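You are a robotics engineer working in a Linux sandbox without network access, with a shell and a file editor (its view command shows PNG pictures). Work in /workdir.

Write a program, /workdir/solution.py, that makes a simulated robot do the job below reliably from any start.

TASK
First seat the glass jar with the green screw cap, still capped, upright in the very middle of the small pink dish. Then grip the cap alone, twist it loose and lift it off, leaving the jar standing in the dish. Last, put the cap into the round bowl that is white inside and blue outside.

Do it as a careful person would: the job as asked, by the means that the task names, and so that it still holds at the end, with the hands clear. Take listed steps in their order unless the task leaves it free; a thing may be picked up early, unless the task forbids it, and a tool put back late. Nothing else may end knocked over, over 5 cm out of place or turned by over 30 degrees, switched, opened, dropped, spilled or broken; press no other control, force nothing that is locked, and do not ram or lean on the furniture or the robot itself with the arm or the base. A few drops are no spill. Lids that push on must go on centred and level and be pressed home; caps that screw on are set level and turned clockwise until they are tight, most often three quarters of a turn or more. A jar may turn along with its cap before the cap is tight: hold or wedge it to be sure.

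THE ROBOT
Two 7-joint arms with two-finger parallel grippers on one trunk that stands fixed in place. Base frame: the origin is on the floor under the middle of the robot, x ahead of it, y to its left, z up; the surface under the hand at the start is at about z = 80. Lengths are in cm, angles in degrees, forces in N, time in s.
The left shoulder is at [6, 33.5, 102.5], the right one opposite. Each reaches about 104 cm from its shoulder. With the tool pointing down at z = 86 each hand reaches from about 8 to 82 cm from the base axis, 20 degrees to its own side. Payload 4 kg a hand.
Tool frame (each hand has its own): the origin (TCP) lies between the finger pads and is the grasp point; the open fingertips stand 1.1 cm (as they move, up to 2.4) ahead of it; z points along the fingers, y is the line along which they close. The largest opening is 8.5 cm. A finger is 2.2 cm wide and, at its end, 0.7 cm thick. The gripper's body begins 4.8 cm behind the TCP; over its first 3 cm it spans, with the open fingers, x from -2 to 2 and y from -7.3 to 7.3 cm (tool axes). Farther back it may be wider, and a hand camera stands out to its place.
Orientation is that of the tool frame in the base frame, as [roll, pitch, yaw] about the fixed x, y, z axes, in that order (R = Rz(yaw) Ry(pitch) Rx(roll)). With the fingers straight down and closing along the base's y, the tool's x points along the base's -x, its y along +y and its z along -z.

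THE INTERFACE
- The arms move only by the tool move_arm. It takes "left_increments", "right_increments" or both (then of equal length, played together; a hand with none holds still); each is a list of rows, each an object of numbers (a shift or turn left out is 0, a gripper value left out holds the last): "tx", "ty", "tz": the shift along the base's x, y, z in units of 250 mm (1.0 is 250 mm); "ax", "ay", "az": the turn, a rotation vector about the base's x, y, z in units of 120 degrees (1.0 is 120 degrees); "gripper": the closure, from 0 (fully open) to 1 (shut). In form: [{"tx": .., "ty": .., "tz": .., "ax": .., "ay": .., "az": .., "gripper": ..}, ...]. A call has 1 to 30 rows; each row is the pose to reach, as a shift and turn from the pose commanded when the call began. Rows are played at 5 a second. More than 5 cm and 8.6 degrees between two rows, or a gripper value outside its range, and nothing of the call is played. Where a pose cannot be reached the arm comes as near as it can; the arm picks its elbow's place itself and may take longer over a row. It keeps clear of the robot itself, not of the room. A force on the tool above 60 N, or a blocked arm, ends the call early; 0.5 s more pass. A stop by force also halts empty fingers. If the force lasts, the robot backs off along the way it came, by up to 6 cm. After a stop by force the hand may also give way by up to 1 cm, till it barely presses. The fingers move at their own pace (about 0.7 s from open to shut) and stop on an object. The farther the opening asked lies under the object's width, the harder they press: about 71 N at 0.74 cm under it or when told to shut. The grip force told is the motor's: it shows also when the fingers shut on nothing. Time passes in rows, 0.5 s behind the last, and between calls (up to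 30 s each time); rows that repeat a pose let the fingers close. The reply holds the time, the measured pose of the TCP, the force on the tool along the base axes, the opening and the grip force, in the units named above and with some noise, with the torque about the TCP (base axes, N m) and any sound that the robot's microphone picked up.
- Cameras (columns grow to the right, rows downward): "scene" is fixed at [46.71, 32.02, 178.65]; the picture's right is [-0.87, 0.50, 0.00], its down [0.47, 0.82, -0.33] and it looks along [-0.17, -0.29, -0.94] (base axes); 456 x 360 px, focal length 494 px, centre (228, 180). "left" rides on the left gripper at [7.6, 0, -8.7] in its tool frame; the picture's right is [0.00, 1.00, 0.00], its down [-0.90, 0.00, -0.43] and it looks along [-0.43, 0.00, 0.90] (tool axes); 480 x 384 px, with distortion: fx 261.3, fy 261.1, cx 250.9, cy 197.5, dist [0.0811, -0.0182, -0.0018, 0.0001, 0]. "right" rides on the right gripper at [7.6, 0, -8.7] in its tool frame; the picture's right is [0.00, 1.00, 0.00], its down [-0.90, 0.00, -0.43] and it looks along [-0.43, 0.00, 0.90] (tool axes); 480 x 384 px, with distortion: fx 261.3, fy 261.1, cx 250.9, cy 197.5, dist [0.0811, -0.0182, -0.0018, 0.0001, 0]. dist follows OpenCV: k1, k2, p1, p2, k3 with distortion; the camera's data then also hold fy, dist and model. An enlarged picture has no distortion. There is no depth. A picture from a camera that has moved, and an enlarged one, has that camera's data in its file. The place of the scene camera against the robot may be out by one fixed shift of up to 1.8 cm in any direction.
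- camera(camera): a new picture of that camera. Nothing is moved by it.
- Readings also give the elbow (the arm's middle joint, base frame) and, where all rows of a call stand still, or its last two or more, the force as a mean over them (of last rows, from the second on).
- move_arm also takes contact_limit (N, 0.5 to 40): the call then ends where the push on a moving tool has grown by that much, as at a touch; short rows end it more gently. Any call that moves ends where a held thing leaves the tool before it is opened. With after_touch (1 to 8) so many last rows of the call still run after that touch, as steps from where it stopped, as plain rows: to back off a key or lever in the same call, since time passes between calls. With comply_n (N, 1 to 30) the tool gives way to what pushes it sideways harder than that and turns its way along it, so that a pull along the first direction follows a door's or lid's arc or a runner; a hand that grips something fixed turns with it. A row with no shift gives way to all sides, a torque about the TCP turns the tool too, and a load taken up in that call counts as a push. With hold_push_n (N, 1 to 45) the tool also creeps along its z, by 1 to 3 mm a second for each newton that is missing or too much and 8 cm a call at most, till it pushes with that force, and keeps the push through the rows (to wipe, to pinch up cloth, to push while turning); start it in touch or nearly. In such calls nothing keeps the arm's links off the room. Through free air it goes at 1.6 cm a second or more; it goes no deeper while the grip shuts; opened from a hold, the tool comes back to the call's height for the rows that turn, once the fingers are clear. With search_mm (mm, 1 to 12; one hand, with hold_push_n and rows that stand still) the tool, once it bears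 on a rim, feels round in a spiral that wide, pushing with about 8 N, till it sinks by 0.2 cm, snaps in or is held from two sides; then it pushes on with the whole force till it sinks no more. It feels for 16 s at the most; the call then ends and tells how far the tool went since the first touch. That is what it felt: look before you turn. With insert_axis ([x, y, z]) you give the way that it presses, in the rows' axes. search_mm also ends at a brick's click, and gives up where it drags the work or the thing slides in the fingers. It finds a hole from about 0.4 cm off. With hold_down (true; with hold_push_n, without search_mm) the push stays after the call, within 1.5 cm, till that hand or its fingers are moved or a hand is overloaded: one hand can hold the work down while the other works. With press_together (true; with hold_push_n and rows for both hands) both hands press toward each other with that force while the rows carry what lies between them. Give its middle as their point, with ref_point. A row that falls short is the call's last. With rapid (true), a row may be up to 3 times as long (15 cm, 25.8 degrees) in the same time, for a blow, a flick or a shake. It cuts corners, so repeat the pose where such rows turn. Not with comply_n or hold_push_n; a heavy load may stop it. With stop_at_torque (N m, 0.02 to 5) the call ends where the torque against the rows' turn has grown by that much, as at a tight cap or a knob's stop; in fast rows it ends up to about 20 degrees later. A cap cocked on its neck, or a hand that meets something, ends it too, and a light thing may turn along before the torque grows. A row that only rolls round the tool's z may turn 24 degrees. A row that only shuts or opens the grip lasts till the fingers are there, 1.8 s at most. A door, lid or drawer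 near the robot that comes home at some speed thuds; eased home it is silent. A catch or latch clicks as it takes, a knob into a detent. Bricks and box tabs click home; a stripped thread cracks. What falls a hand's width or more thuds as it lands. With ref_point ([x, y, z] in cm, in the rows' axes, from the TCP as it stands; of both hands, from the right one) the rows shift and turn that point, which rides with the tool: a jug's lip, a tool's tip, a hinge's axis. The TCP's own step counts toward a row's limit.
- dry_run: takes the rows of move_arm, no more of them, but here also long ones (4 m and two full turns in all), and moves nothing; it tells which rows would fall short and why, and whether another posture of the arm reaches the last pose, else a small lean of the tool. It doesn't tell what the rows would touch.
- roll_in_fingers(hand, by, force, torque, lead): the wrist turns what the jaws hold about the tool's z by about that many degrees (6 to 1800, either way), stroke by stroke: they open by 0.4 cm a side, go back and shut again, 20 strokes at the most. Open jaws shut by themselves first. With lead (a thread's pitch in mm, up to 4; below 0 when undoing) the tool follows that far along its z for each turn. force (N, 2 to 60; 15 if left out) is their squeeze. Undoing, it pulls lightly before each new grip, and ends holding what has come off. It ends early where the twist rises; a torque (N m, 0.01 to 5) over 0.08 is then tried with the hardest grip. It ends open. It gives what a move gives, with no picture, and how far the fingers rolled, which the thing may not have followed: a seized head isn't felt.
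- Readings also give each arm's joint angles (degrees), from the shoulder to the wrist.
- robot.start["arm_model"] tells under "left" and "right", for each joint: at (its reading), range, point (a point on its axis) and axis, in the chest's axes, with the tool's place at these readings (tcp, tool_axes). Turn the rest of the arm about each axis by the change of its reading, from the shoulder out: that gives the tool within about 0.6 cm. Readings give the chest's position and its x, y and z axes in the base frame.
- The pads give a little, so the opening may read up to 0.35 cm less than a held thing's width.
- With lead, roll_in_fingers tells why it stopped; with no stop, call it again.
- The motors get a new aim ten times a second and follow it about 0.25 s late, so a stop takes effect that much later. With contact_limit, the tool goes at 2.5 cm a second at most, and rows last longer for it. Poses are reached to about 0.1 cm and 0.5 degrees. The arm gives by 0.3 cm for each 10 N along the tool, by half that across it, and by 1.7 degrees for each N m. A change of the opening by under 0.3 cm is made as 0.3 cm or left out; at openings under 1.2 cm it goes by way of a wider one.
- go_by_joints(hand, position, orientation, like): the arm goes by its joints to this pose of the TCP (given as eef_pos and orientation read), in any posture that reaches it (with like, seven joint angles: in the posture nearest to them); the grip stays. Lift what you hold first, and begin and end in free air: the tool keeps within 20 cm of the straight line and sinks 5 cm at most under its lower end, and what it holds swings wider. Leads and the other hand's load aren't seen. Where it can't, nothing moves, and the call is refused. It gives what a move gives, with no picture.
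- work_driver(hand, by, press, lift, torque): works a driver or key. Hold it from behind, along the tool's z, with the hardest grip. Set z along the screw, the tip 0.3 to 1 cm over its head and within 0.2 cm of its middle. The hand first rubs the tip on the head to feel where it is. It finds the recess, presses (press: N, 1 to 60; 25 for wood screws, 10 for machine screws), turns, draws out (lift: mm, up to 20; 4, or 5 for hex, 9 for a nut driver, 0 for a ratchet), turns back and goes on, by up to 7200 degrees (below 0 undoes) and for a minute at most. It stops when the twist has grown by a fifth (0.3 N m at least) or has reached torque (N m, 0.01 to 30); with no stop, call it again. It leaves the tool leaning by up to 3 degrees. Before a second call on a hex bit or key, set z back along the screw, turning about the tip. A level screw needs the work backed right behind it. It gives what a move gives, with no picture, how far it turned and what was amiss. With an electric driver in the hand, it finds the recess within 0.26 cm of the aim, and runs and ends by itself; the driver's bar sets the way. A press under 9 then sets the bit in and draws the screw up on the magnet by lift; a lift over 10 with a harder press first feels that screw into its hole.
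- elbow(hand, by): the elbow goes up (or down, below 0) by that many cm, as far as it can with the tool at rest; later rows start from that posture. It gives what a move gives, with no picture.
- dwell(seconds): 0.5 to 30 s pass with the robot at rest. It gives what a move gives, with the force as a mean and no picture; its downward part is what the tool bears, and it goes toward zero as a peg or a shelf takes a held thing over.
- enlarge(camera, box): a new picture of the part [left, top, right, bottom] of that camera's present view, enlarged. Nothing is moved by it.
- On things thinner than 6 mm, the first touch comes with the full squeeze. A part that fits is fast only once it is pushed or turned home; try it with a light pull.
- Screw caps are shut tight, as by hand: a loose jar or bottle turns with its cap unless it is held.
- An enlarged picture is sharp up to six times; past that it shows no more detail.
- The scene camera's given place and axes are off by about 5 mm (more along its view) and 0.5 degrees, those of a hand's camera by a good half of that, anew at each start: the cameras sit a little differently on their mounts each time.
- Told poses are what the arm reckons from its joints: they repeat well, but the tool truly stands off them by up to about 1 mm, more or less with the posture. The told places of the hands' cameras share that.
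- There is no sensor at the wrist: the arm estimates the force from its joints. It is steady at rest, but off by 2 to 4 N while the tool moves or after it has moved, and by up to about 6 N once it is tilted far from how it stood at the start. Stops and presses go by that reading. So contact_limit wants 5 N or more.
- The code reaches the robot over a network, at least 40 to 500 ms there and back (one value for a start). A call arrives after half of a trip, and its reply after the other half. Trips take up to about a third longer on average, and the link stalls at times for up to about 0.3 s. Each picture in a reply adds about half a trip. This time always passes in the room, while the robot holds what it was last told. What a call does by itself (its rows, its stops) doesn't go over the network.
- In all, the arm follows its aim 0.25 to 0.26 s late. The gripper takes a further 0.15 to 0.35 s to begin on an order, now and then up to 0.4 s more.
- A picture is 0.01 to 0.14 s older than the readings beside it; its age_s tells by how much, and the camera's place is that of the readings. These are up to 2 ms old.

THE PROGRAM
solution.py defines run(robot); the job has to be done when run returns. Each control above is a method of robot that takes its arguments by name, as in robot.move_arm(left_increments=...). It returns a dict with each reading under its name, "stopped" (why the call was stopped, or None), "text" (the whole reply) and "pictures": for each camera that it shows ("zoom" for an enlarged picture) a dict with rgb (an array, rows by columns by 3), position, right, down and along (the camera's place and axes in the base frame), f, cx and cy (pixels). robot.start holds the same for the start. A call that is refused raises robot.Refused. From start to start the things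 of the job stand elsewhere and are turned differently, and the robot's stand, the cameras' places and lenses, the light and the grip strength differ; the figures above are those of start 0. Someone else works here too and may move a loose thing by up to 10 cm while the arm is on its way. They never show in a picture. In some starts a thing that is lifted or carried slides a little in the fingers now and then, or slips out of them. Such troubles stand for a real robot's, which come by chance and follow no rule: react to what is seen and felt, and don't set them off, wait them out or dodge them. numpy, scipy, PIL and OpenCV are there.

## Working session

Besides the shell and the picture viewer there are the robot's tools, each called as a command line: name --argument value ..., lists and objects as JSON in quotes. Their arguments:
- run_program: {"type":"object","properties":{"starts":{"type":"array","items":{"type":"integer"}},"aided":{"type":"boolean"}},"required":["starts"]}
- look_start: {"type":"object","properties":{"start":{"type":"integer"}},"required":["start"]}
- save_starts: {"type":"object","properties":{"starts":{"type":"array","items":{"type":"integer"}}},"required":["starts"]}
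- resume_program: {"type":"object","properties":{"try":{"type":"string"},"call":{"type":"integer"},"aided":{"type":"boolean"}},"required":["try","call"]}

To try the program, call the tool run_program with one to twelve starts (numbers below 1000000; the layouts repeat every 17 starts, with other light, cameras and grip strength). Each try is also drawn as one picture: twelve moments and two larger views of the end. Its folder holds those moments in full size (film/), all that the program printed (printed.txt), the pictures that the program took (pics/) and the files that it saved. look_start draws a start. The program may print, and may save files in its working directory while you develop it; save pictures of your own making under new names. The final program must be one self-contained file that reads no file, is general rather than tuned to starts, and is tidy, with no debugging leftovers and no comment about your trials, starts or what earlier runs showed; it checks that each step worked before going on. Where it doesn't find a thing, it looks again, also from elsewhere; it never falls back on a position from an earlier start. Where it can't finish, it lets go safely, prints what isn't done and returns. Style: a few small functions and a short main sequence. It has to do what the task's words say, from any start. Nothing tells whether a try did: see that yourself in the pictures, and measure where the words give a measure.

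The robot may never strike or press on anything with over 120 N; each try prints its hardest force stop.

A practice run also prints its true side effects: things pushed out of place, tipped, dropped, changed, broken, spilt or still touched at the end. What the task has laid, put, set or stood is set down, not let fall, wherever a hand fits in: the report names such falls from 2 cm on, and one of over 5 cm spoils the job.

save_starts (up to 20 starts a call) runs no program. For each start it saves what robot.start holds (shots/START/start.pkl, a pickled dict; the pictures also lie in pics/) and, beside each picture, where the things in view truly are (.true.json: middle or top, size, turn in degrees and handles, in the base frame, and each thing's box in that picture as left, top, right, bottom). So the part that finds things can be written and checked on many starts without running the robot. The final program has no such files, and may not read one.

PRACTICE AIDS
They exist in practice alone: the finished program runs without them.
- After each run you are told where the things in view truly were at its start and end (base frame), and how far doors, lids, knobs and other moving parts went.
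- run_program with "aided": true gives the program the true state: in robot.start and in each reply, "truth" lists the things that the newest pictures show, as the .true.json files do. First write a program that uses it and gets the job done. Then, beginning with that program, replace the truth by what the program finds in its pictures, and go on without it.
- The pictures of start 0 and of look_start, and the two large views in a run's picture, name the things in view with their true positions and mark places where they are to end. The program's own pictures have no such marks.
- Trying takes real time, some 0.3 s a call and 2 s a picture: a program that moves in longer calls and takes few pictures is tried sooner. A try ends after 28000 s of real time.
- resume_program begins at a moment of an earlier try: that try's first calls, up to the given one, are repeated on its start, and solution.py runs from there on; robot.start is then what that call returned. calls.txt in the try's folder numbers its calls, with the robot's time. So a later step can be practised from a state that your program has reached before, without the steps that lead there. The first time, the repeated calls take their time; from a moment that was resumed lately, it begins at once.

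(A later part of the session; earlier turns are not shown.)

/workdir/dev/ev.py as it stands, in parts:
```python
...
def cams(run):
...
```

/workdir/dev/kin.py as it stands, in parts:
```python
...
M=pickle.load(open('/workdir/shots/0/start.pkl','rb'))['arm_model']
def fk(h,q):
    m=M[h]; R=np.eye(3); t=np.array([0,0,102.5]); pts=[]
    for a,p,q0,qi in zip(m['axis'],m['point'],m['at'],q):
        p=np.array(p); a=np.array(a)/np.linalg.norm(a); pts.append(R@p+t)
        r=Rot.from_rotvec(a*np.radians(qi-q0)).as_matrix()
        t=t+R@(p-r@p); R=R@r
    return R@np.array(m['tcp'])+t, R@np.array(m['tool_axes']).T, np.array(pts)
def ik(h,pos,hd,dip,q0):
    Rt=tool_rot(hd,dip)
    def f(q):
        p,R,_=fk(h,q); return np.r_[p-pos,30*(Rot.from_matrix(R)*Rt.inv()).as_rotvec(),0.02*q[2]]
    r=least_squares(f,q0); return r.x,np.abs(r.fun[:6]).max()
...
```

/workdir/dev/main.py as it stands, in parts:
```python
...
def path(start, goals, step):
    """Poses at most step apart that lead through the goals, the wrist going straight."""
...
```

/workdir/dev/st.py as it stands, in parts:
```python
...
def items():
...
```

run_program --starts '[2,3,7,10,12,13]' --aided true

```text
start 2: the program ran to its end; ended at 102 s after 67 calls; force stops 0; side effects: mint jar tipped; picture: runs/022_start2/film.png
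truly, at the start (base frame, cm): mint jar middle [39.6, 5.2, 85.4], turned 11.0 degrees; jewellery dish top [44.1, 21.9, 80.3], turned -17.0 degrees; lid middle [39.6, 5.2, 90.4], turned 11.0 degrees; cereal bowl top [60.6, -12.2, 80.8], turned 107.0 degrees; jewellery dish middle [44.1, 21.9, 80.9], turned -17.0 degrees; calculator minus key middle [42.3, 32.9, 82.4], slid to -0.0 (shut 0.0, open 0.2); calculator plus key middle [39.1, 32.9, 82.4], slid to -0.0 (shut 0.0, open 0.2); arcade game left button middle [43.5, -32.0, 88.2], slid to -0.0 (shut 0.0, open 0.3); calculator times key middle [45.5, 32.9, 82.4], slid to -0.0 (shut 0.0, open 0.2); calculator divide key middle [48.7, 32.9, 82.4], slid to -0.0 (shut 0.0, open 0.2); calculator three key middle [42.3, 36.3, 82.4], slid to -0.0 (shut 0.0, open 0.2); calculator equals key middle [39.1, 36.3, 82.4], slid to -0.0 (shut 0.0, open 0.2); cereal bowl middle [60.6, -12.2, 83.4], turned 107.0 degrees; calculator six key middle [45.5, 36.3, 82.4], slid to -0.0 (shut 0.0, open 0.2); calculator nine key middle [48.7, 36.3, 82.4], slid to -0.0 (shut 0.0, open 0.2); calculator two key middle [42.3, 39.7, 82.4], slid to -0.0 (shut 0.0, open 0.2)
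truly, at the end (base frame, cm): mint jar middle [47.9, 24.2, 84.9], turned 19.0 degrees; lid middle [49.8, 28.7, 85.9], turned 19.0 degrees; cereal bowl top [60.6, -12.2, 80.8], turned 107.0 degrees; calculator divide key middle [48.7, 32.9, 82.4], slid to -0.0 (shut 0.0, open 0.2); calculator times key middle [45.5, 32.9, 82.4], slid to -0.0 (shut 0.0, open 0.2); calculator nine key middle [48.7, 36.3, 82.4], slid to -0.0 (shut 0.0, open 0.2); calculator minus key middle [42.3, 32.9, 82.4], slid to -0.0 (shut 0.0, open 0.2); calculator six key middle [45.5, 36.3, 82.4], slid to -0.0 (shut 0.0, open 0.2); calculator three key middle [42.3, 36.3, 82.4], slid to -0.0 (shut 0.0, open 0.2); jewellery dish middle [44.8, 23.5, 80.9], turned -14.0 degrees; calculator eight key middle [48.7, 39.7, 82.4], slid to -0.0 (shut 0.0, open 0.2); calculator middle [47.0, 38.0, 81.1], turned -90.0 degrees; calculator plus key middle [39.1, 32.9, 82.4], slid to -0.0 (shut 0.0, open 0.2); calculator five key middle [45.5, 39.7, 82.4], slid to -0.0 (shut 0.0, open 0.2); calculator equals key middle [39.1, 36.3, 82.4], slid to -0.0 (shut 0.0, open 0.2); calculator two key middle [42.3, 39.7, 82.4], slid to -0.0 (shut 0.0, open 0.2)
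truly, parts that move: calculator minus key slides from 0 (shut) to 2 (open) mm: -0 at the start, -0 to -0 on the way, -0 at the end; calculator plus key slides from 0 (shut) to 2 (open) mm: -0 at the start, -0 to -0 on the way, -0 at the end; arcade game left button slides from 0 (shut) to 3 (open) mm: -0 at the start, -0 to -0 on the way, -0 at the end; calculator times key slides from 0 (shut) to 2 (open) mm: -0 at the start, -0 to -0 on the way, -0 at the end; calculator divide key slides from 0 (shut) to 2 (open) mm: -0 at the start, -0 to -0 on the way, -0 at the end; calculator three key slides from 0 (shut) to 2 (open) mm: -0 at the start, -0 to -0 on the way, -0 at the end; calculator equals key slides from 0 (shut) to 2 (open) mm: -0 at the start, -0 to -0 on the way, -0 at the end; calculator six key slides from 0 (shut) to 2 (open) mm: -0 at the start, -0 to -0 on the way, -0 at the end
STAGED drop at 3.5 dir -88 jar [47.9, 24.2, 84.9] y19.0 t78 | lid [49.8, 28.7, 85.9] y19.0 t78 | dish [44.8, 23.5, 80.9] y-14.0 t0
staging over

start 3: the program ran to its end; ended at 145 s after 92 calls; force stops 0; side effects: mint jar tipped; picture: runs/022_start3/film.png
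truly, at the start (base frame, cm): mint jar middle [44.8, 13.7, 85.4], turned 43.0 degrees; jewellery dish top [26.2, 22.1, 80.3], turned -172.0 degrees; lid middle [44.8, 13.7, 90.4], turned 43.0 degrees; cereal bowl top [50.4, -10.0, 80.8], turned 180.0 degrees; calculator divide key middle [38.7, 32.9, 82.4], slid to -0.0 (shut 0.0, open 0.2); calculator nine key middle [38.7, 36.3, 82.4], slid to -0.0 (shut 0.0, open 0.2); calculator times key middle [35.5, 32.9, 82.4], slid to -0.0 (shut 0.0, open 0.2); calculator eight key middle [38.7, 39.7, 82.4], slid to -0.0 (shut 0.0, open 0.2); calculator six key middle [35.5, 36.3, 82.4], slid to -0.0 (shut 0.0, open 0.2); calculator five key middle [35.5, 39.7, 82.4], slid to -0.0 (shut 0.0, open 0.2); calculator minus key middle [32.3, 32.9, 82.4], slid to -0.0 (shut 0.0, open 0.2); calculator middle [37.0, 38.0, 81.1], turned -90.0 degrees; calculator seven key middle [38.7, 43.1, 82.4], slid to -0.0 (shut 0.0, open 0.2); calculator three key middle [32.3, 36.3, 82.4], slid to -0.0 (shut 0.0, open 0.2); calculator two key middle [32.3, 39.7, 82.4], slid to -0.0 (shut 0.0, open 0.2); calculator four key middle [35.5, 43.1, 82.4], slid to -0.0 (shut 0.0, open 0.2)
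truly, at the end (base frame, cm): mint jar middle [42.1, 15.4, 83.6], turned 95.0 degrees; jewellery dish top [27.0, 20.5, 80.3], turned -170.0 degrees; lid middle [47.1, 15.8, 83.6], turned 95.0 degrees; cereal bowl top [50.4, -10.0, 80.8], turned 180.0 degrees; calculator divide key middle [38.7, 32.9, 82.4], slid to -0.0 (shut 0.0, open 0.2); calculator times key middle [35.5, 32.9, 82.4], slid to -0.0 (shut 0.0, open 0.2); jewellery dish middle [27.0, 20.5, 80.9], turned -170.0 degrees; calculator nine key middle [38.7, 36.3, 82.4], slid to -0.0 (shut 0.0, open 0.2); calculator minus key middle [32.3, 32.9, 82.4], slid to -0.0 (shut 0.0, open 0.2); arcade game middle [42.5, -42.0, 101.3], turned -90.0 degrees; arcade game right button middle [33.5, -36.5, 88.2], slid to -0.0 (shut 0.0, open 0.3); calculator plus key middle [29.1, 32.9, 82.4], slid to -0.0 (shut 0.0, open 0.2); arcade game left button middle [33.5, -32.0, 88.2], slid to -0.0 (shut 0.0, open 0.3); arcade game start button middle [33.5, -44.0, 88.2], slid to -0.0 (shut 0.0, open 0.3); calculator middle [37.0, 38.0, 81.1], turned -90.0 degrees; calculator three key middle [32.3, 36.3, 82.4], slid to -0.0 (shut 0.0, open 0.2)
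truly, parts that move: calculator divide key slides from 0 (shut) to 2 (open) mm: -0 at the start, -0 to -0 on the way, -0 at the end; calculator nine key slides from 0 (shut) to 2 (open) mm: -0 at the start, -0 to -0 on the way, -0 at the end; calculator times key slides from 0 (shut) to 2 (open) mm: -0 at the start, -0 to -0 on the way, -0 at the end; calculator eight key slides from 0 (shut) to 2 (open) mm: -0 at the start, -0 to -0 on the way, -0 at the end; calculator six key slides from 0 (shut) to 2 (open) mm: -0 at the start, -0 to -0 on the way, -0 at the end; calculator five key slides from 0 (shut) to 2 (open) mm: -0 at the start, -0 to -0 on the way, -0 at the end; calculator minus key slides from 0 (shut) to 2 (open) mm: -0 at the start, -0 to -0 on the way, -0 at the end; calculator seven key slides from 0 (shut) to 2 (open) mm: -0 at the start, -0 to -0 on the way, -0 at the end
STAGED drop at 1.0 dir 148 jar [28.2, 20.5, 85.8] y58.0 t0 | lid [28.2, 20.5, 90.8] y58.0 t0 | dish [27.0, 20.4, 80.9] y-171.0 t0 | bowl [50.4, -10.0, 83.4] y180.0 t0
Trying again: staged
STAGED drop at 7.5 dir 147 jar [42.1, 15.4, 83.6] y95.0 t90 | lid [47.1, 15.8, 83.6] y95.0 t90 | dish [27.0, 20.5, 80.9] y-170.0 t0 | bowl [50.4, -10.0, 83.4] y180.0 t0
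staging over

start 7: the program ran to its end; ended at 123 s after 69 calls; force stops 0; side effects: mint jar tipped; picture: runs/022_start7/film.png
truly, at the start (base frame, cm): mint jar middle [25.7, -12.1, 85.4], turned 116.0 degrees; jewellery dish top [38.8, 16.9, 80.3], turned -47.0 degrees; lid middle [25.7, -12.1, 90.4], turned 116.0 degrees; cereal bowl top [45.6, -11.0, 80.8], turned -117.0 degrees; arcade game left button middle [33.5, -32.0, 88.2], slid to -0.0 (shut 0.0, open 0.3); arcade game right button middle [33.5, -36.5, 88.2], slid to -0.0 (shut 0.0, open 0.3); cereal bowl middle [45.6, -11.0, 83.4], turned -117.0 degrees; arcade game middle [42.5, -42.0, 101.3], turned -90.0 degrees; jewellery dish middle [38.8, 16.9, 80.9], turned -47.0 degrees; arcade game start button middle [33.5, -44.0, 88.2], slid to -0.0 (shut 0.0, open 0.3); arcade game fire button middle [33.5, -51.5, 88.2], slid to -0.0 (shut 0.0, open 0.3); calculator divide key middle [38.7, 32.9, 82.4], slid to -0.0 (shut 0.0, open 0.2); calculator times key middle [35.5, 32.9, 82.4], slid to -0.0 (shut 0.0, open 0.2); calculator minus key middle [32.3, 32.9, 82.4], slid to -0.0 (shut 0.0, open 0.2); calculator nine key middle [38.7, 36.3, 82.4], slid to -0.0 (shut 0.0, open 0.2); calculator plus key middle [29.1, 32.9, 82.4], slid to -0.0 (shut 0.0, open 0.2)
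truly, at the end (base frame, cm): mint jar middle [36.9, -4.4, 83.6], turned -47.0 degrees; jewellery dish top [39.7, 18.1, 80.3], turned -44.0 degrees; lid middle [33.1, -7.6, 83.6], turned -47.0 degrees; cereal bowl top [45.6, -11.0, 80.8], turned -117.0 degrees; cereal bowl middle [45.6, -11.0, 83.4], turned -117.0 degrees; arcade game left button middle [33.5, -32.0, 88.2], slid to -0.0 (shut 0.0, open 0.3); arcade game middle [42.5, -42.0, 101.3], turned -90.0 degrees; arcade game right button middle [33.5, -36.5, 88.2], slid to -0.0 (shut 0.0, open 0.3); arcade game start button middle [33.5, -44.0, 88.2], slid to -0.0 (shut 0.0, open 0.3); jewellery dish middle [39.7, 18.1, 80.9], turned -44.0 degrees; arcade game fire button middle [33.5, -51.5, 88.2], slid to -0.0 (shut 0.0, open 0.3); arcade game switch middle [27.0, -52.0, 83.7], turned to -0.0 degrees (shut 0.0, open 50.0)
truly, parts that move: arcade game left button slides from 0 (shut) to 3 (open) mm: -0 at the start, -0 to -0 on the way, -0 at the end; arcade game right button slides from 0 (shut) to 3 (open) mm: -0 at the start, -0 to -0 on the way, -0 at the end; arcade game start button slides from 0 (shut) to 3 (open) mm: -0 at the start, -0 to -0 on the way, -0 at the end; arcade game fire button slides from 0 (shut) to 3 (open) mm: -0 at the start, -0 to -0 on the way, -0 at the end; calculator divide key slides from 0 (shut) to 2 (open) mm: -0 at the start, -0 to -0 on the way, -0 at the end; calculator times key slides from 0 (shut) to 2 (open) mm: -0 at the start, -0 to -0 on the way, -0 at the end; calculator minus key slides from 0 (shut) to 2 (open) mm: -0 at the start, -0 to -0 on the way, -0 at the end; calculator nine key slides from 0 (shut) to 2 (open) mm: -0 at the start, -0 to -0 on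 the way, -0 at the end
STAGED drop at 7.5 dir -67 jar [36.9, -4.4, 83.6] y-47.0 t90 | lid [33.1, -7.6, 83.6] y-47.0 t90 | dish [39.7, 18.1, 80.9] y-44.0 t0 | bowl [45.6, -11.0, 83.4] y-117.0 t0
staging over

start 10: the program ran to its end; ended at 105 s after 68 calls; force stops 0; side effects: mint jar tipped; picture: runs/022_start10/film.png
truly, at the start (base frame, cm): mint jar middle [49.2, 0.2, 85.4], turned 129.0 degrees; jewellery dish top [32.8, 21.0, 80.3], turned -94.0 degrees; lid middle [49.2, 0.2, 90.4], turned 129.0 degrees; cereal bowl top [57.4, -15.3, 80.8], turned 9.0 degrees; jewellery dish middle [32.8, 21.0, 80.9], turned -94.0 degrees; calculator divide key middle [43.7, 32.9, 82.4], slid to -0.0 (shut 0.0, open 0.2); calculator times key middle [40.5, 32.9, 82.4], slid to -0.0 (shut 0.0, open 0.2); calculator minus key middle [37.3, 32.9, 82.4], slid to -0.0 (shut 0.0, open 0.2); calculator plus key middle [34.1, 32.9, 82.4], slid to -0.0 (shut 0.0, open 0.2); arcade game left button middle [38.5, -32.0, 88.2], slid to -0.0 (shut 0.0, open 0.3); calculator nine key middle [43.7, 36.3, 82.4], slid to -0.0 (shut 0.0, open 0.2); calculator six key middle [40.5, 36.3, 82.4], slid to -0.0 (shut 0.0, open 0.2); arcade game middle [47.5, -42.0, 101.3], turned -90.0 degrees; calculator three key middle [37.3, 36.3, 82.4], slid to -0.0 (shut 0.0, open 0.2); calculator equals key middle [34.1, 36.3, 82.4], slid to -0.0 (shut 0.0, open 0.2); calculator middle [42.0, 38.0, 81.1], turned -90.0 degrees
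truly, at the end (base frame, cm): mint jar middle [45.1, 2.1, 83.6], turned 87.0 degrees; jewellery dish top [32.7, 21.0, 80.3], turned -94.0 degrees; lid middle [50.1, 1.9, 83.6], turned 87.0 degrees; cereal bowl top [57.4, -15.3, 80.8], turned 9.0 degrees; cereal bowl middle [57.4, -15.3, 83.4], turned 9.0 degrees; arcade game right button middle [38.5, -36.5, 88.2], slid to -0.0 (shut 0.0, open 0.3); jewellery dish middle [32.7, 21.0, 80.9], turned -94.0 degrees; arcade game left button middle [38.5, -32.0, 88.2], slid to -0.0 (shut 0.0, open 0.3); arcade game start button middle [38.5, -44.0, 88.2], slid to -0.0 (shut 0.0, open 0.3); arcade game middle [47.5, -42.0, 101.3], turned -90.0 degrees; arcade game fire button middle [38.5, -51.5, 88.2], slid to -0.0 (shut 0.0, open 0.3); arcade game switch middle [32.0, -52.0, 83.7], turned to -0.0 degrees (shut 0.0, open 50.0); calculator middle [42.0, 38.0, 81.1], turned -90.0 degrees; calculator seven key middle [43.7, 43.1, 82.4], slid to -0.0 (shut 0.0, open 0.2)
truly, parts that move: calculator divide key slides from 0 (shut) to 2 (open) mm: -0 at the start, -0 to -0 on the way, -0 at the end; calculator times key slides from 0 (shut) to 2 (open) mm: -0 at the start, -0 to -0 on the way, -0 at the end; calculator minus key slides from 0 (shut) to 2 (open) mm: -0 at the start, -0 to -0 on the way, -0 at the end; calculator plus key slides from 0 (shut) to 2 (open) mm: -0 at the start, -0 to -0 on the way, -0 at the end; arcade game left button slides from 0 (shut) to 3 (open) mm: -0 at the start, -0 to -0 on the way, -0 at the end; calculator nine key slides from 0 (shut) to 2 (open) mm: -0 at the start, -0 to -0 on the way, -0 at the end; calculator six key slides from 0 (shut) to 2 (open) mm: -0 at the start, -0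 to -0 on the way, -0 at the end; calculator three key slides from 0 (shut) to 2 (open) mm: -0 at the start, -0 to -0 on the way, -0 at the end
STAGED drop at 7.5 dir 42 jar [45.1, 2.1, 83.6] y87.0 t90 | lid [50.1, 1.9, 83.6] y87.0 t90 | dish [32.7, 21.0, 80.9] y-94.0 t0
staging over

start 12: the program ran to its end; ended at 108 s after 67 calls; force stops 0; side effects: mint jar tipped; picture: runs/022_start12/film.png
truly, at the start (base frame, cm): mint jar middle [29.7, 8.8, 85.4], turned -75.0 degrees; jewellery dish top [49.5, 28.3, 80.3], turned -85.0 degrees; lid middle [29.7, 8.8, 90.4], turned -75.0 degrees; cereal bowl top [45.0, -0.8, 80.8], turned 176.0 degrees; calculator nine key middle [38.7, 41.3, 82.4], slid to -0.0 (shut 0.0, open 0.2); cereal bowl middle [45.0, -0.8, 83.4], turned 176.0 degrees; calculator divide key middle [38.7, 37.9, 82.4], slid to -0.0 (shut 0.0, open 0.2); calculator eight key middle [38.7, 44.7, 82.4], slid to -0.0 (shut 0.0, open 0.2); calculator seven key middle [38.7, 48.1, 82.4], slid to -0.0 (shut 0.0, open 0.2); calculator six key middle [35.5, 41.3, 82.4], slid to -0.0 (shut 0.0, open 0.2); calculator times key middle [35.5, 37.9, 82.4], slid to -0.0 (shut 0.0, open 0.2); calculator five key middle [35.5, 44.7, 82.4], slid to -0.0 (shut 0.0, open 0.2); calculator middle [37.0, 43.0, 81.1], turned -90.0 degrees; calculator four key middle [35.5, 48.1, 82.4], slid to -0.0 (shut 0.0, open 0.2); arcade game left button middle [33.5, -27.0, 88.2], slid to -0.0 (shut 0.0, open 0.3); calculator three key middle [32.3, 41.3, 82.4], slid to -0.0 (shut 0.0, open 0.2)
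truly, at the end (base frame, cm): mint jar middle [35.8, 12.4, 83.6], turned 180.0 degrees; jewellery dish top [49.5, 28.3, 80.3], turned -85.0 degrees; lid middle [35.8, 7.4, 83.6], turned 180.0 degrees; cereal bowl top [45.0, -1.4, 80.8], turned 176.0 degrees; cereal bowl middle [45.0, -1.4, 83.4], turned 176.0 degrees; arcade game middle [42.5, -37.0, 101.3], turned -90.0 degrees; arcade game start button middle [33.5, -39.0, 88.2], slid to -0.0 (shut 0.0, open 0.3); arcade game right button middle [33.5, -31.5, 88.2], slid to -0.0 (shut 0.0, open 0.3); arcade game fire button middle [33.5, -46.5, 88.2], slid to -0.0 (shut 0.0, open 0.3); jewellery dish middle [49.5, 28.3, 80.9], turned -85.0 degrees; arcade game left button middle [33.5, -27.0, 88.2], slid to -0.0 (shut 0.0, open 0.3); arcade game switch middle [27.0, -47.0, 83.7], turned to -0.0 degrees (shut 0.0, open 50.0); calculator times key middle [35.5, 37.9, 82.4], slid to -0.0 (shut 0.0, open 0.2); calculator divide key middle [38.7, 37.9, 82.4], slid to -0.0 (shut 0.0, open 0.2); calculator six key middle [35.5, 41.3, 82.4], slid to -0.0 (shut 0.0, open 0.2); calculator nine key middle [38.7, 41.3, 82.4], slid to -0.0 (shut 0.0, open 0.2)
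truly, parts that move: calculator nine key slides from 0 (shut) to 2 (open) mm: -0 at the start, -0 to -0 on the way, -0 at the end; calculator divide key slides from 0 (shut) to 2 (open) mm: -0 at the start, -0 to -0 on the way, -0 at the end; calculator eight key slides from 0 (shut) to 2 (open) mm: -0 at the start, -0 to -0 on the way, -0 at the end; calculator seven key slides from 0 (shut) to 2 (open) mm: -0 at the start, -0 to -0 on the way, -0 at the end; calculator six key slides from 0 (shut) to 2 (open) mm: -0 at the start, -0 to -0 on the way, -0 at the end; calculator times key slides from 0 (shut) to 2 (open) mm: -0 at the start, -0 to -0 on the way, -0 at the end; calculator five key slides from 0 (shut) to 2 (open) mm: -0 at the start, -0 to -0 on the way, -0 at the end; calculator four key slides from 0 (shut) to 2 (open) mm: -0 at the start, -0 to -0 on the way, -0 at the end
STAGED drop at 5.0 dir -50 jar [35.8, 12.4, 83.6] y180.0 t90 | lid [35.8, 7.4, 83.6] y180.0 t90 | bowl [45.0, -1.4, 83.4] y176.0 t0 | dish [49.5, 28.3, 80.9] y-85.0 t0
staging over

start 13: the program ran to its end; ended at 115 s after 67 calls; force stops 0; side effects: none; picture: runs/022_start13/film.png
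truly, at the start (base frame, cm): mint jar middle [30.8, -6.6, 85.4], turned 113.0 degrees; jewellery dish top [56.1, 9.8, 80.3], turned -160.0 degrees; lid middle [30.8, -6.6, 90.4], turned 113.0 degrees; cereal bowl top [48.7, -6.8, 80.8], turned -99.0 degrees; arcade game middle [47.5, -42.0, 101.3], turned -90.0 degrees; arcade game left button middle [38.5, -32.0, 88.2], slid to -0.0 (shut 0.0, open 0.3); arcade game right button middle [38.5, -36.5, 88.2], slid to -0.0 (shut 0.0, open 0.3); jewellery dish middle [56.1, 9.8, 80.9], turned -160.0 degrees; arcade game start button middle [38.5, -44.0, 88.2], slid to -0.0 (shut 0.0, open 0.3); cereal bowl middle [48.7, -6.8, 83.4], turned -99.0 degrees; calculator divide key middle [43.7, 32.9, 82.4], slid to -0.0 (shut 0.0, open 0.2); calculator times key middle [40.5, 32.9, 82.4], slid to -0.0 (shut 0.0, open 0.2); calculator minus key middle [37.3, 32.9, 82.4], slid to -0.0 (shut 0.0, open 0.2); calculator plus key middle [34.1, 32.9, 82.4], slid to -0.0 (shut 0.0, open 0.2); calculator nine key middle [43.7, 36.3, 82.4], slid to -0.0 (shut 0.0, open 0.2); calculator six key middle [40.5, 36.3, 82.4], slid to -0.0 (shut 0.0, open 0.2)
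truly, at the end (base frame, cm): mint jar middle [55.6, 10.3, 86.1], turned 139.0 degrees; lid middle [55.4, 11.1, 91.1], turned 139.0 degrees; cereal bowl top [48.7, -6.8, 80.8], turned -99.0 degrees; jewellery dish middle [56.1, 9.8, 80.9], turned -160.0 degrees; cereal bowl middle [48.7, -6.8, 83.4], turned -99.0 degrees; calculator divide key middle [43.7, 32.9, 82.4], slid to -0.0 (shut 0.0, open 0.2); arcade game right button middle [38.5, -36.5, 88.2], slid to -0.0 (shut 0.0, open 0.3); calculator times key middle [40.5, 32.9, 82.4], slid to -0.0 (shut 0.0, open 0.2); arcade game left button middle [38.5, -32.0, 88.2], slid to -0.0 (shut 0.0, open 0.3); arcade game start button middle [38.5, -44.0, 88.2], slid to -0.0 (shut 0.0, open 0.3); calculator nine key middle [43.7, 36.3, 82.4], slid to -0.0 (shut 0.0, open 0.2); arcade game middle [47.5, -42.0, 101.3], turned -90.0 degrees; calculator minus key middle [37.3, 32.9, 82.4], slid to -0.0 (shut 0.0, open 0.2); calculator six key middle [40.5, 36.3, 82.4], slid to -0.0 (shut 0.0, open 0.2); arcade game fire button middle [38.5, -51.5, 88.2], slid to -0.0 (shut 0.0, open 0.3); calculator plus key middle [34.1, 32.9, 82.4], slid to -0.0 (shut 0.0, open 0.2)
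truly, parts that move: arcade game left button slides from 0 (shut) to 3 (open) mm: -0 at the start, -0 to -0 on the way, -0 at the end; arcade game right button slides from 0 (shut) to 3 (open) mm: -0 at the start, -0 to -0 on the way, -0 at the end; arcade game start button slides from 0 (shut) to 3 (open) mm: -0 at the start, -0 to -0 on the way, -0 at the end; calculator divide key slides from 0 (shut) to 2 (open) mm: -0 at the start, -0 to -0 on the way, -0 at the end; calculator times key slides from 0 (shut) to 2 (open) mm: -0 at the start, -0 to -0 on the way, -0 at the end; calculator minus key slides from 0 (shut) to 2 (open) mm: -0 at the start, -0 to -0 on the way, -0 at the end; calculator plus key slides from 0 (shut) to 2 (open) mm: -0 at the start, -0 to -0 on the way, -0 at the end; calculator nine key slides from 0 (shut) to 2 (open) mm: -0 at the start, -0 to -0 on the way, -0 at the end
STAGED drop at 1.0 dir 13 jar [55.6, 10.3, 86.1] y139.0 t10 | lid [55.4, 11.1, 91.1] y139.0 t10 | bowl [48.7, -6.8, 83.4] y-99.0 t0 | dish [56.1, 9.8, 80.9] y-160.0 t0
staging over
```

```bash
cd /workdir; cat dev/ev.py | head -50; cat dev/ov.py; python3 - <<'E'
import sys; sys.path.insert(0,'/workdir/dev')
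from ev import *
import cv2
rows=[]
for r in ('022_start2','022_start3','022_start7','022_start12','022_start13'):
    cs=cams('/workdir/runs/'+r)
    hs=[c for c in cs if 'left' in c['pic']]
    ims=[cv2.imread(c['pic']) for c in (hs[-9],hs[-3],hs[-1])]
    rows.append(np.hstack([cv2.resize(i,(400,320),interpolation=cv2.INTER_AREA) for i in ims]))
cv2.imwrite('/workdir/dev/a.png',cv2.resize(np.vstack(rows),None,fx=.85,fy=.85,interpolation=cv2.INTER_AREA))
E
```

```text
"""offline: replay calibration + finds of aided runs against truth"""
import sys,glob,re,importlib,numpy as np
sys.path.insert(0,'/workdir/dev'); import ov; M=ov.M
np.set_printoptions(precision=2,suppress=True,linewidth=200)
def cams(run):
    pics=sorted(f for f in glob.glob(run+'/pics/*.png') if '/000_' not in f)
    out=[];w={'l':8.5,'r':8.5};phase=''
    for l in open(run+'/log.txt'):
        m=re.match(r'  #\d+ \w+ ([lr]) .* w ([\d.]+) ',l)
        if m: w[m[1]]=float(m[2])
        if re.match('[A-Z_]+ ',l): phase=l.split()[0]
        if l.startswith('     mount'): phase='after'
        m=re.match(r'  #(\d+) cam (\w+) TRUE (.*)',l)
        if m:
            t={x.split()[0]:np.array(eval(re.search(r'\[.*?\]',x)[0])) for x in m[3].split(' | ') if x.strip()}
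            out.append(dict(n=int(m[1]),cam=m[2],true=t,w=w.get(m[2][0],8.5),phase=phase,finds=[]))
        m=re.match(r'     find (\w+) ([\d.]+) -> (.*)',l)
        if m and out: out[-1]['finds'].append((m[1],float(m[2]),m[3]))
    if len(out)!=len(pics): return []
    for o,p in zip(out,pics): o['pic']=p
    return out
def calib(cs,**kw):
    S=[];Y=[]
    for c in [c for c in cs if c['phase']=='CALIBRATE'][:5]:
        p=ov.load(c['pic']); pl=M.find(p,M.CAP,91.1,c['true']['lid'],12,**kw); ray=pl[:3]-p['position']; A=p['R']
        o=np.c_[np.eye(2),-ray[:2]/ray[2]]
        S.append(np.c_[np.eye(2),-o@A,-o@np.cross(A.T,ray).T]); Y.append(pl[:2])
    S=np.vstack(S);Y=np.concatenate(Y)
    fit=np.linalg.lstsq(np.r_[S,np.diag([0,0,.1,.1,.1,6,6,6])],np.r_[Y,np.zeros(8)],rcond=None)[0]
    return np.r_[fit[2:5],np.degrees(fit[5:])],abs(S@fit-Y).max(),fit[:2]
if __name__=='__main__':
  for run in sorted(glob.glob('runs/01[3-9]_*')+glob.glob('runs/010_start4')+glob.glob('runs/0[2-9]*')):
    try: cs=cams(run)
    except FileNotFoundError: continue
    if sum(c['phase']=='CALIBRATE' for c in cs)<5 or not cs[0]['true']: continue
    mount,res,at=calib(cs); c0=[c for c in cs if c['phase']=='CALIBRATE'][0]
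    print(run,mount,'res %.2f'%res,'capxy err',at-c0['true']['lid'][:2])
    k=0
    for c in cs:
        if c['cam']!='left' or 'dish' not in c['true'] or [f[0] for f in c['finds']]!=['cap','dish']: continue
        p=ov.load(c['pic'],c['w'],mount); top=c['true']['lid']+[0,0,.72]; held=c['w']<6.6
        q=dict(p,blockers=[]); j=M.find(q,M.CAP,top[2],top,12,free_z=True); j2=M.find(q,M.CAP,top[2],top,12)
        d=M.find(p,M.DISH,81.8,c['true']['dish'],12,jar=top)
        loc=lambda e:-(p['R'].T@np.r_[e[:2],0])[:2]
        if d is None or j is None: print('   none',c['n']); continue
        k+=1
        if k<5: print('   ','held' if held else 'free','cap(free z)',loc(j[:2]-top[:2]),'dz %.2f'%(j[2]-top[2]),' cap(fix)',loc(j2[:2]-top[:2]),' dish',loc(d[:2]-c['true']['dish'][:2]),' tcp',loc(p['tcp'][:2]-top[:2]))
import sys,json,cv2,numpy as np
sys.path.insert(0,'/workdir/dev'); import main as M
from scipy.spatial.transform import Rotation
def load(f,width=8.5,mount=None):
    j=json.load(open(f[:-4]+'.json')); p={k:(np.array(v) if isinstance(v,list) else v) for k,v in j.items()}
    p['rgb']=cv2.imread(f)[...,::-1].copy()
    if 'scene' not in f:
        A=np.array([[0,1,0],[-0.9026,0,-0.4305],[-0.4305,0,0.9026]]).T   # cam axes in tool
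        R=np.column_stack([p['right'],p['down'],p['along']])@A.T; P=p['position']-R@[7.6,0,-8.7]
        h=M.Hand(None,'left',{'left_width':width}); h.shut=width<6.6
        p['blockers']=[P+np.array(b)@R.T for b in h.blockers()]; p['tcp']=P; p['R']=R
        if mount is not None:
            p['position']=p['position']+R@mount[:3]
            for a in ('right','down','along'): p[a]=Rotation.from_rotvec(R@np.radians(mount[3:])).apply(p[a])
    return p
def overlay(p,colour,k=1.5):
    im=p['rgb'][...,::-1].copy(); s=M.colour_map(p,colour,p.get('blockers',[]))
    m=np.dstack([np.where(np.isnan(s),128,(np.nan_to_num(s)+1)*127)]*3).astype(np.uint8); m[np.isnan(s)]=(128,0,0)
    im=cv2.resize(im,(720,576)); m=cv2.resize(m,(720,576))
    return np.hstack([im,m])
if __name__=='__main__':
    a=sys.argv[1:]; cv2.imwrite('/workdir/dev/a.png',np.vstack([overlay(load(a[k],float(a[k+1])),a[k+2]) for k in range(0,len(a),3)]))
```

View /workdir/dev/a.png

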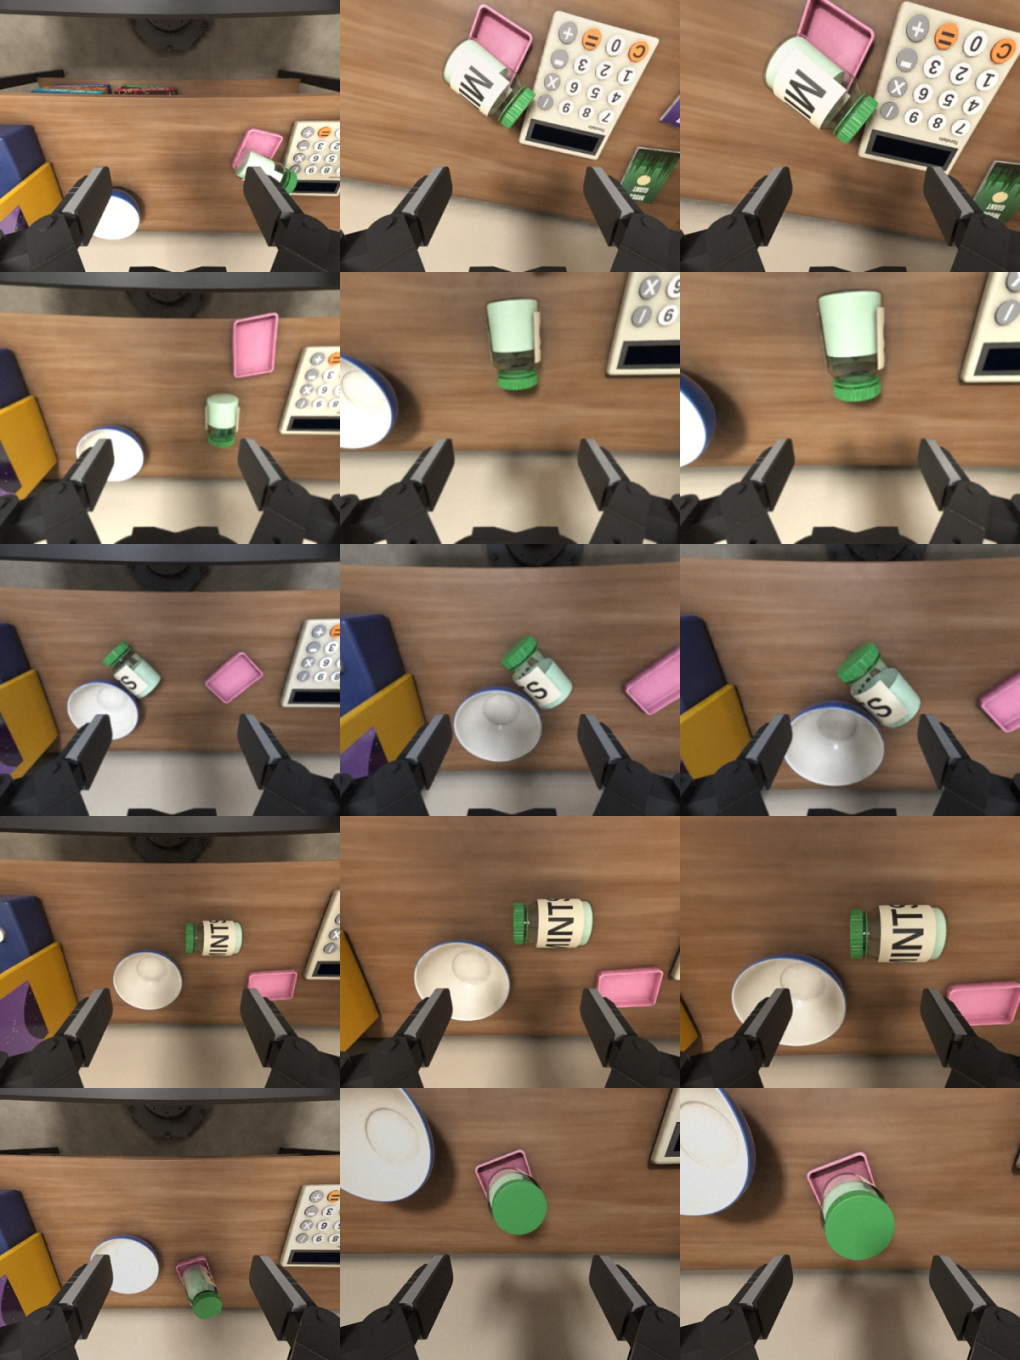

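```bash
cd /workdir; cat > dev/k2.py <<'E'
from kin import *
np.set_printoptions(precision=0,suppress=True,linewidth=200)
print(M['left']['range'])
JAR={0:(30.1,22.6),1:(34.4,5.2),4:(43.8,-2.3),7:(25.7,-12.1),10:(49.2,.2),3:(44.8,13.7),16:(31,-10.1),12:(29.7,8.8)}
for off in (-50,-70):
  print(off)
  for i,J in JAR.items():
    rad=np.degrees(np.arctan2(J[1]-33.5,J[0]-6)); hd=rad+off
    q=np.array([-rad,30,0,90,0,60,-off]); out=[]
    for dip in range(90,9,-10):
        q,e=ik('left',np.r_[J,94.7],hd,dip,q)
    q2,e2=ik('left',np.r_[J,90.5],hd,10,q)
    q3,e3=ik('left',np.r_[J,103],hd,10,q)
    print(i,round(hd),q,q2,q3,round(max(e,e2),2),'wrist',fk('left',q2)[2][5])
E
cd dev; python3 k2.py
```

```text
[[-175.0, 175.0], [-126.0, 126.0], [-175.0, 175.0], [2.0, 145.0], [-175.0, 175.0], [-117.0, 117.0], [-175.0, 175.0]]
-50
0 -74 [-50.  48.   0. 144. -58.  74. 190.] [-50.  57.   0. 143. -60.  69. 197.] [-50.  29.   0. 143. -54.  85. 173.] 0.0 wrist [22. 52. 96.]
1 -95 [ -5.  46.   0. 132. -80.  80. 179.] [ -5.  54.   0. 131. -81.  79. 185.] [ -5.  31.   0. 132. -78.  83. 163.] 0.0 wrist [37. 36. 96.]
4 -93 [  7.  49.  -0. 116. -91.  79. 164.] [  7.  55.  -0. 115. -92.  80. 170.] [  7.  37.  -0. 115. -88.  80. 152.] 0.0 wrist [46. 28. 96.]
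7 -117 [ 28.  48.   0. 120. -89.  80. 168.] [ 28.  54.   0. 119. -90.  80. 173.] [ 28.  35.  -0. 119. -87.  80. 154.] 0.0 wrist [39. 15. 96.]
10 -88 [  3.  49.  -0. 112. -92.  79. 161.] [  3.  55.   0. 111. -93.  79. 166.] [  3.  38.   0. 111. -90.  79. 149.] 0.0 wrist [48. 31. 96.]
3 -77 [-18.  47.   0. 128. -84.  81. 175.] [-18.  54.   0. 127. -85.  80. 181.] [-18.  33.  -0. 127. -82.  82. 160.] 0.0 wrist [38. 43. 96.]
16 -110 [ 22.  48.   0. 119. -90.  80. 167.] [ 22.  54.   0. 118. -91.  80. 172.] [ 22.  36.   0. 118. -87.  80. 154.] 0.0 wrist [41. 19. 96.]
12 -96 [-13.  47.  -0. 139. -72.  78. 185.] [-13.  55.  -0. 138. -73.  76. 192.] [-13.  30.   0. 138. -69.  84. 168.] 0.0 wrist [33. 39. 96.]
-70
0 -94 [-37.  47.   0. 129. -48.  83. 177.] [-37.  54.  -0. 128. -49.  79. 181.] [-37.  32.   0. 128. -47.  93. 166.] 0.0 wrist [32. 53. 96.]
1 -115 [  0.  49.  -0. 113. -63.  88. 164.] [  0.  55.  -0. 113. -64.  85. 169.] [  0.  38.   0. 113. -63.  93. 154.] 0.0 wrist [47. 33. 96.]
4 -113 [  8.  54.  -0.  95. -72.  89. 150.] [  8.  59.   0.  94. -72.  88. 154.] [  8.  45.   0.  94. -72.  92. 141.] 0.0 wrist [56. 26. 96.]
7 -137 [ 30.  53.  -0.  99. -71.  89. 153.] [ 30.  58.   0.  98. -71.  87. 157.] [ 30.  43.   0.  98. -71.  92. 144.] 0.0 wrist [48.  9. 96.]
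10 -108 [  4.  56.  -0.  90. -73.  89. 147.] [  4.  61.   0.  89. -73.  88. 151.] [  4.  47.   0.  89. -73.  92. 138.] 0.0 wrist [58. 29. 96.]
3 -97 [-15.  50.   0. 108. -66.  88. 160.] [-15.  56.  -0. 107. -67.  86. 165.] [-15.  40.  -0. 108. -66.  93. 150.] 0.0 wrist [49. 44. 96.]
16 -130 [ 24.  53.   0.  98. -71.  89. 153.] [ 24.  58.   0.  97. -71.  87. 157.] [ 24.  44.   0.  97. -71.  92. 143.] 0.0 wrist [51. 13. 96.]
12 -116 [ -5.  48.   0. 121. -58.  86. 170.] [ -5.  54.   0. 120. -58.  83. 175.] [ -5.  35.  -0. 120. -58.  93. 159.] 0.0 wrist [43. 36. 96.]
```

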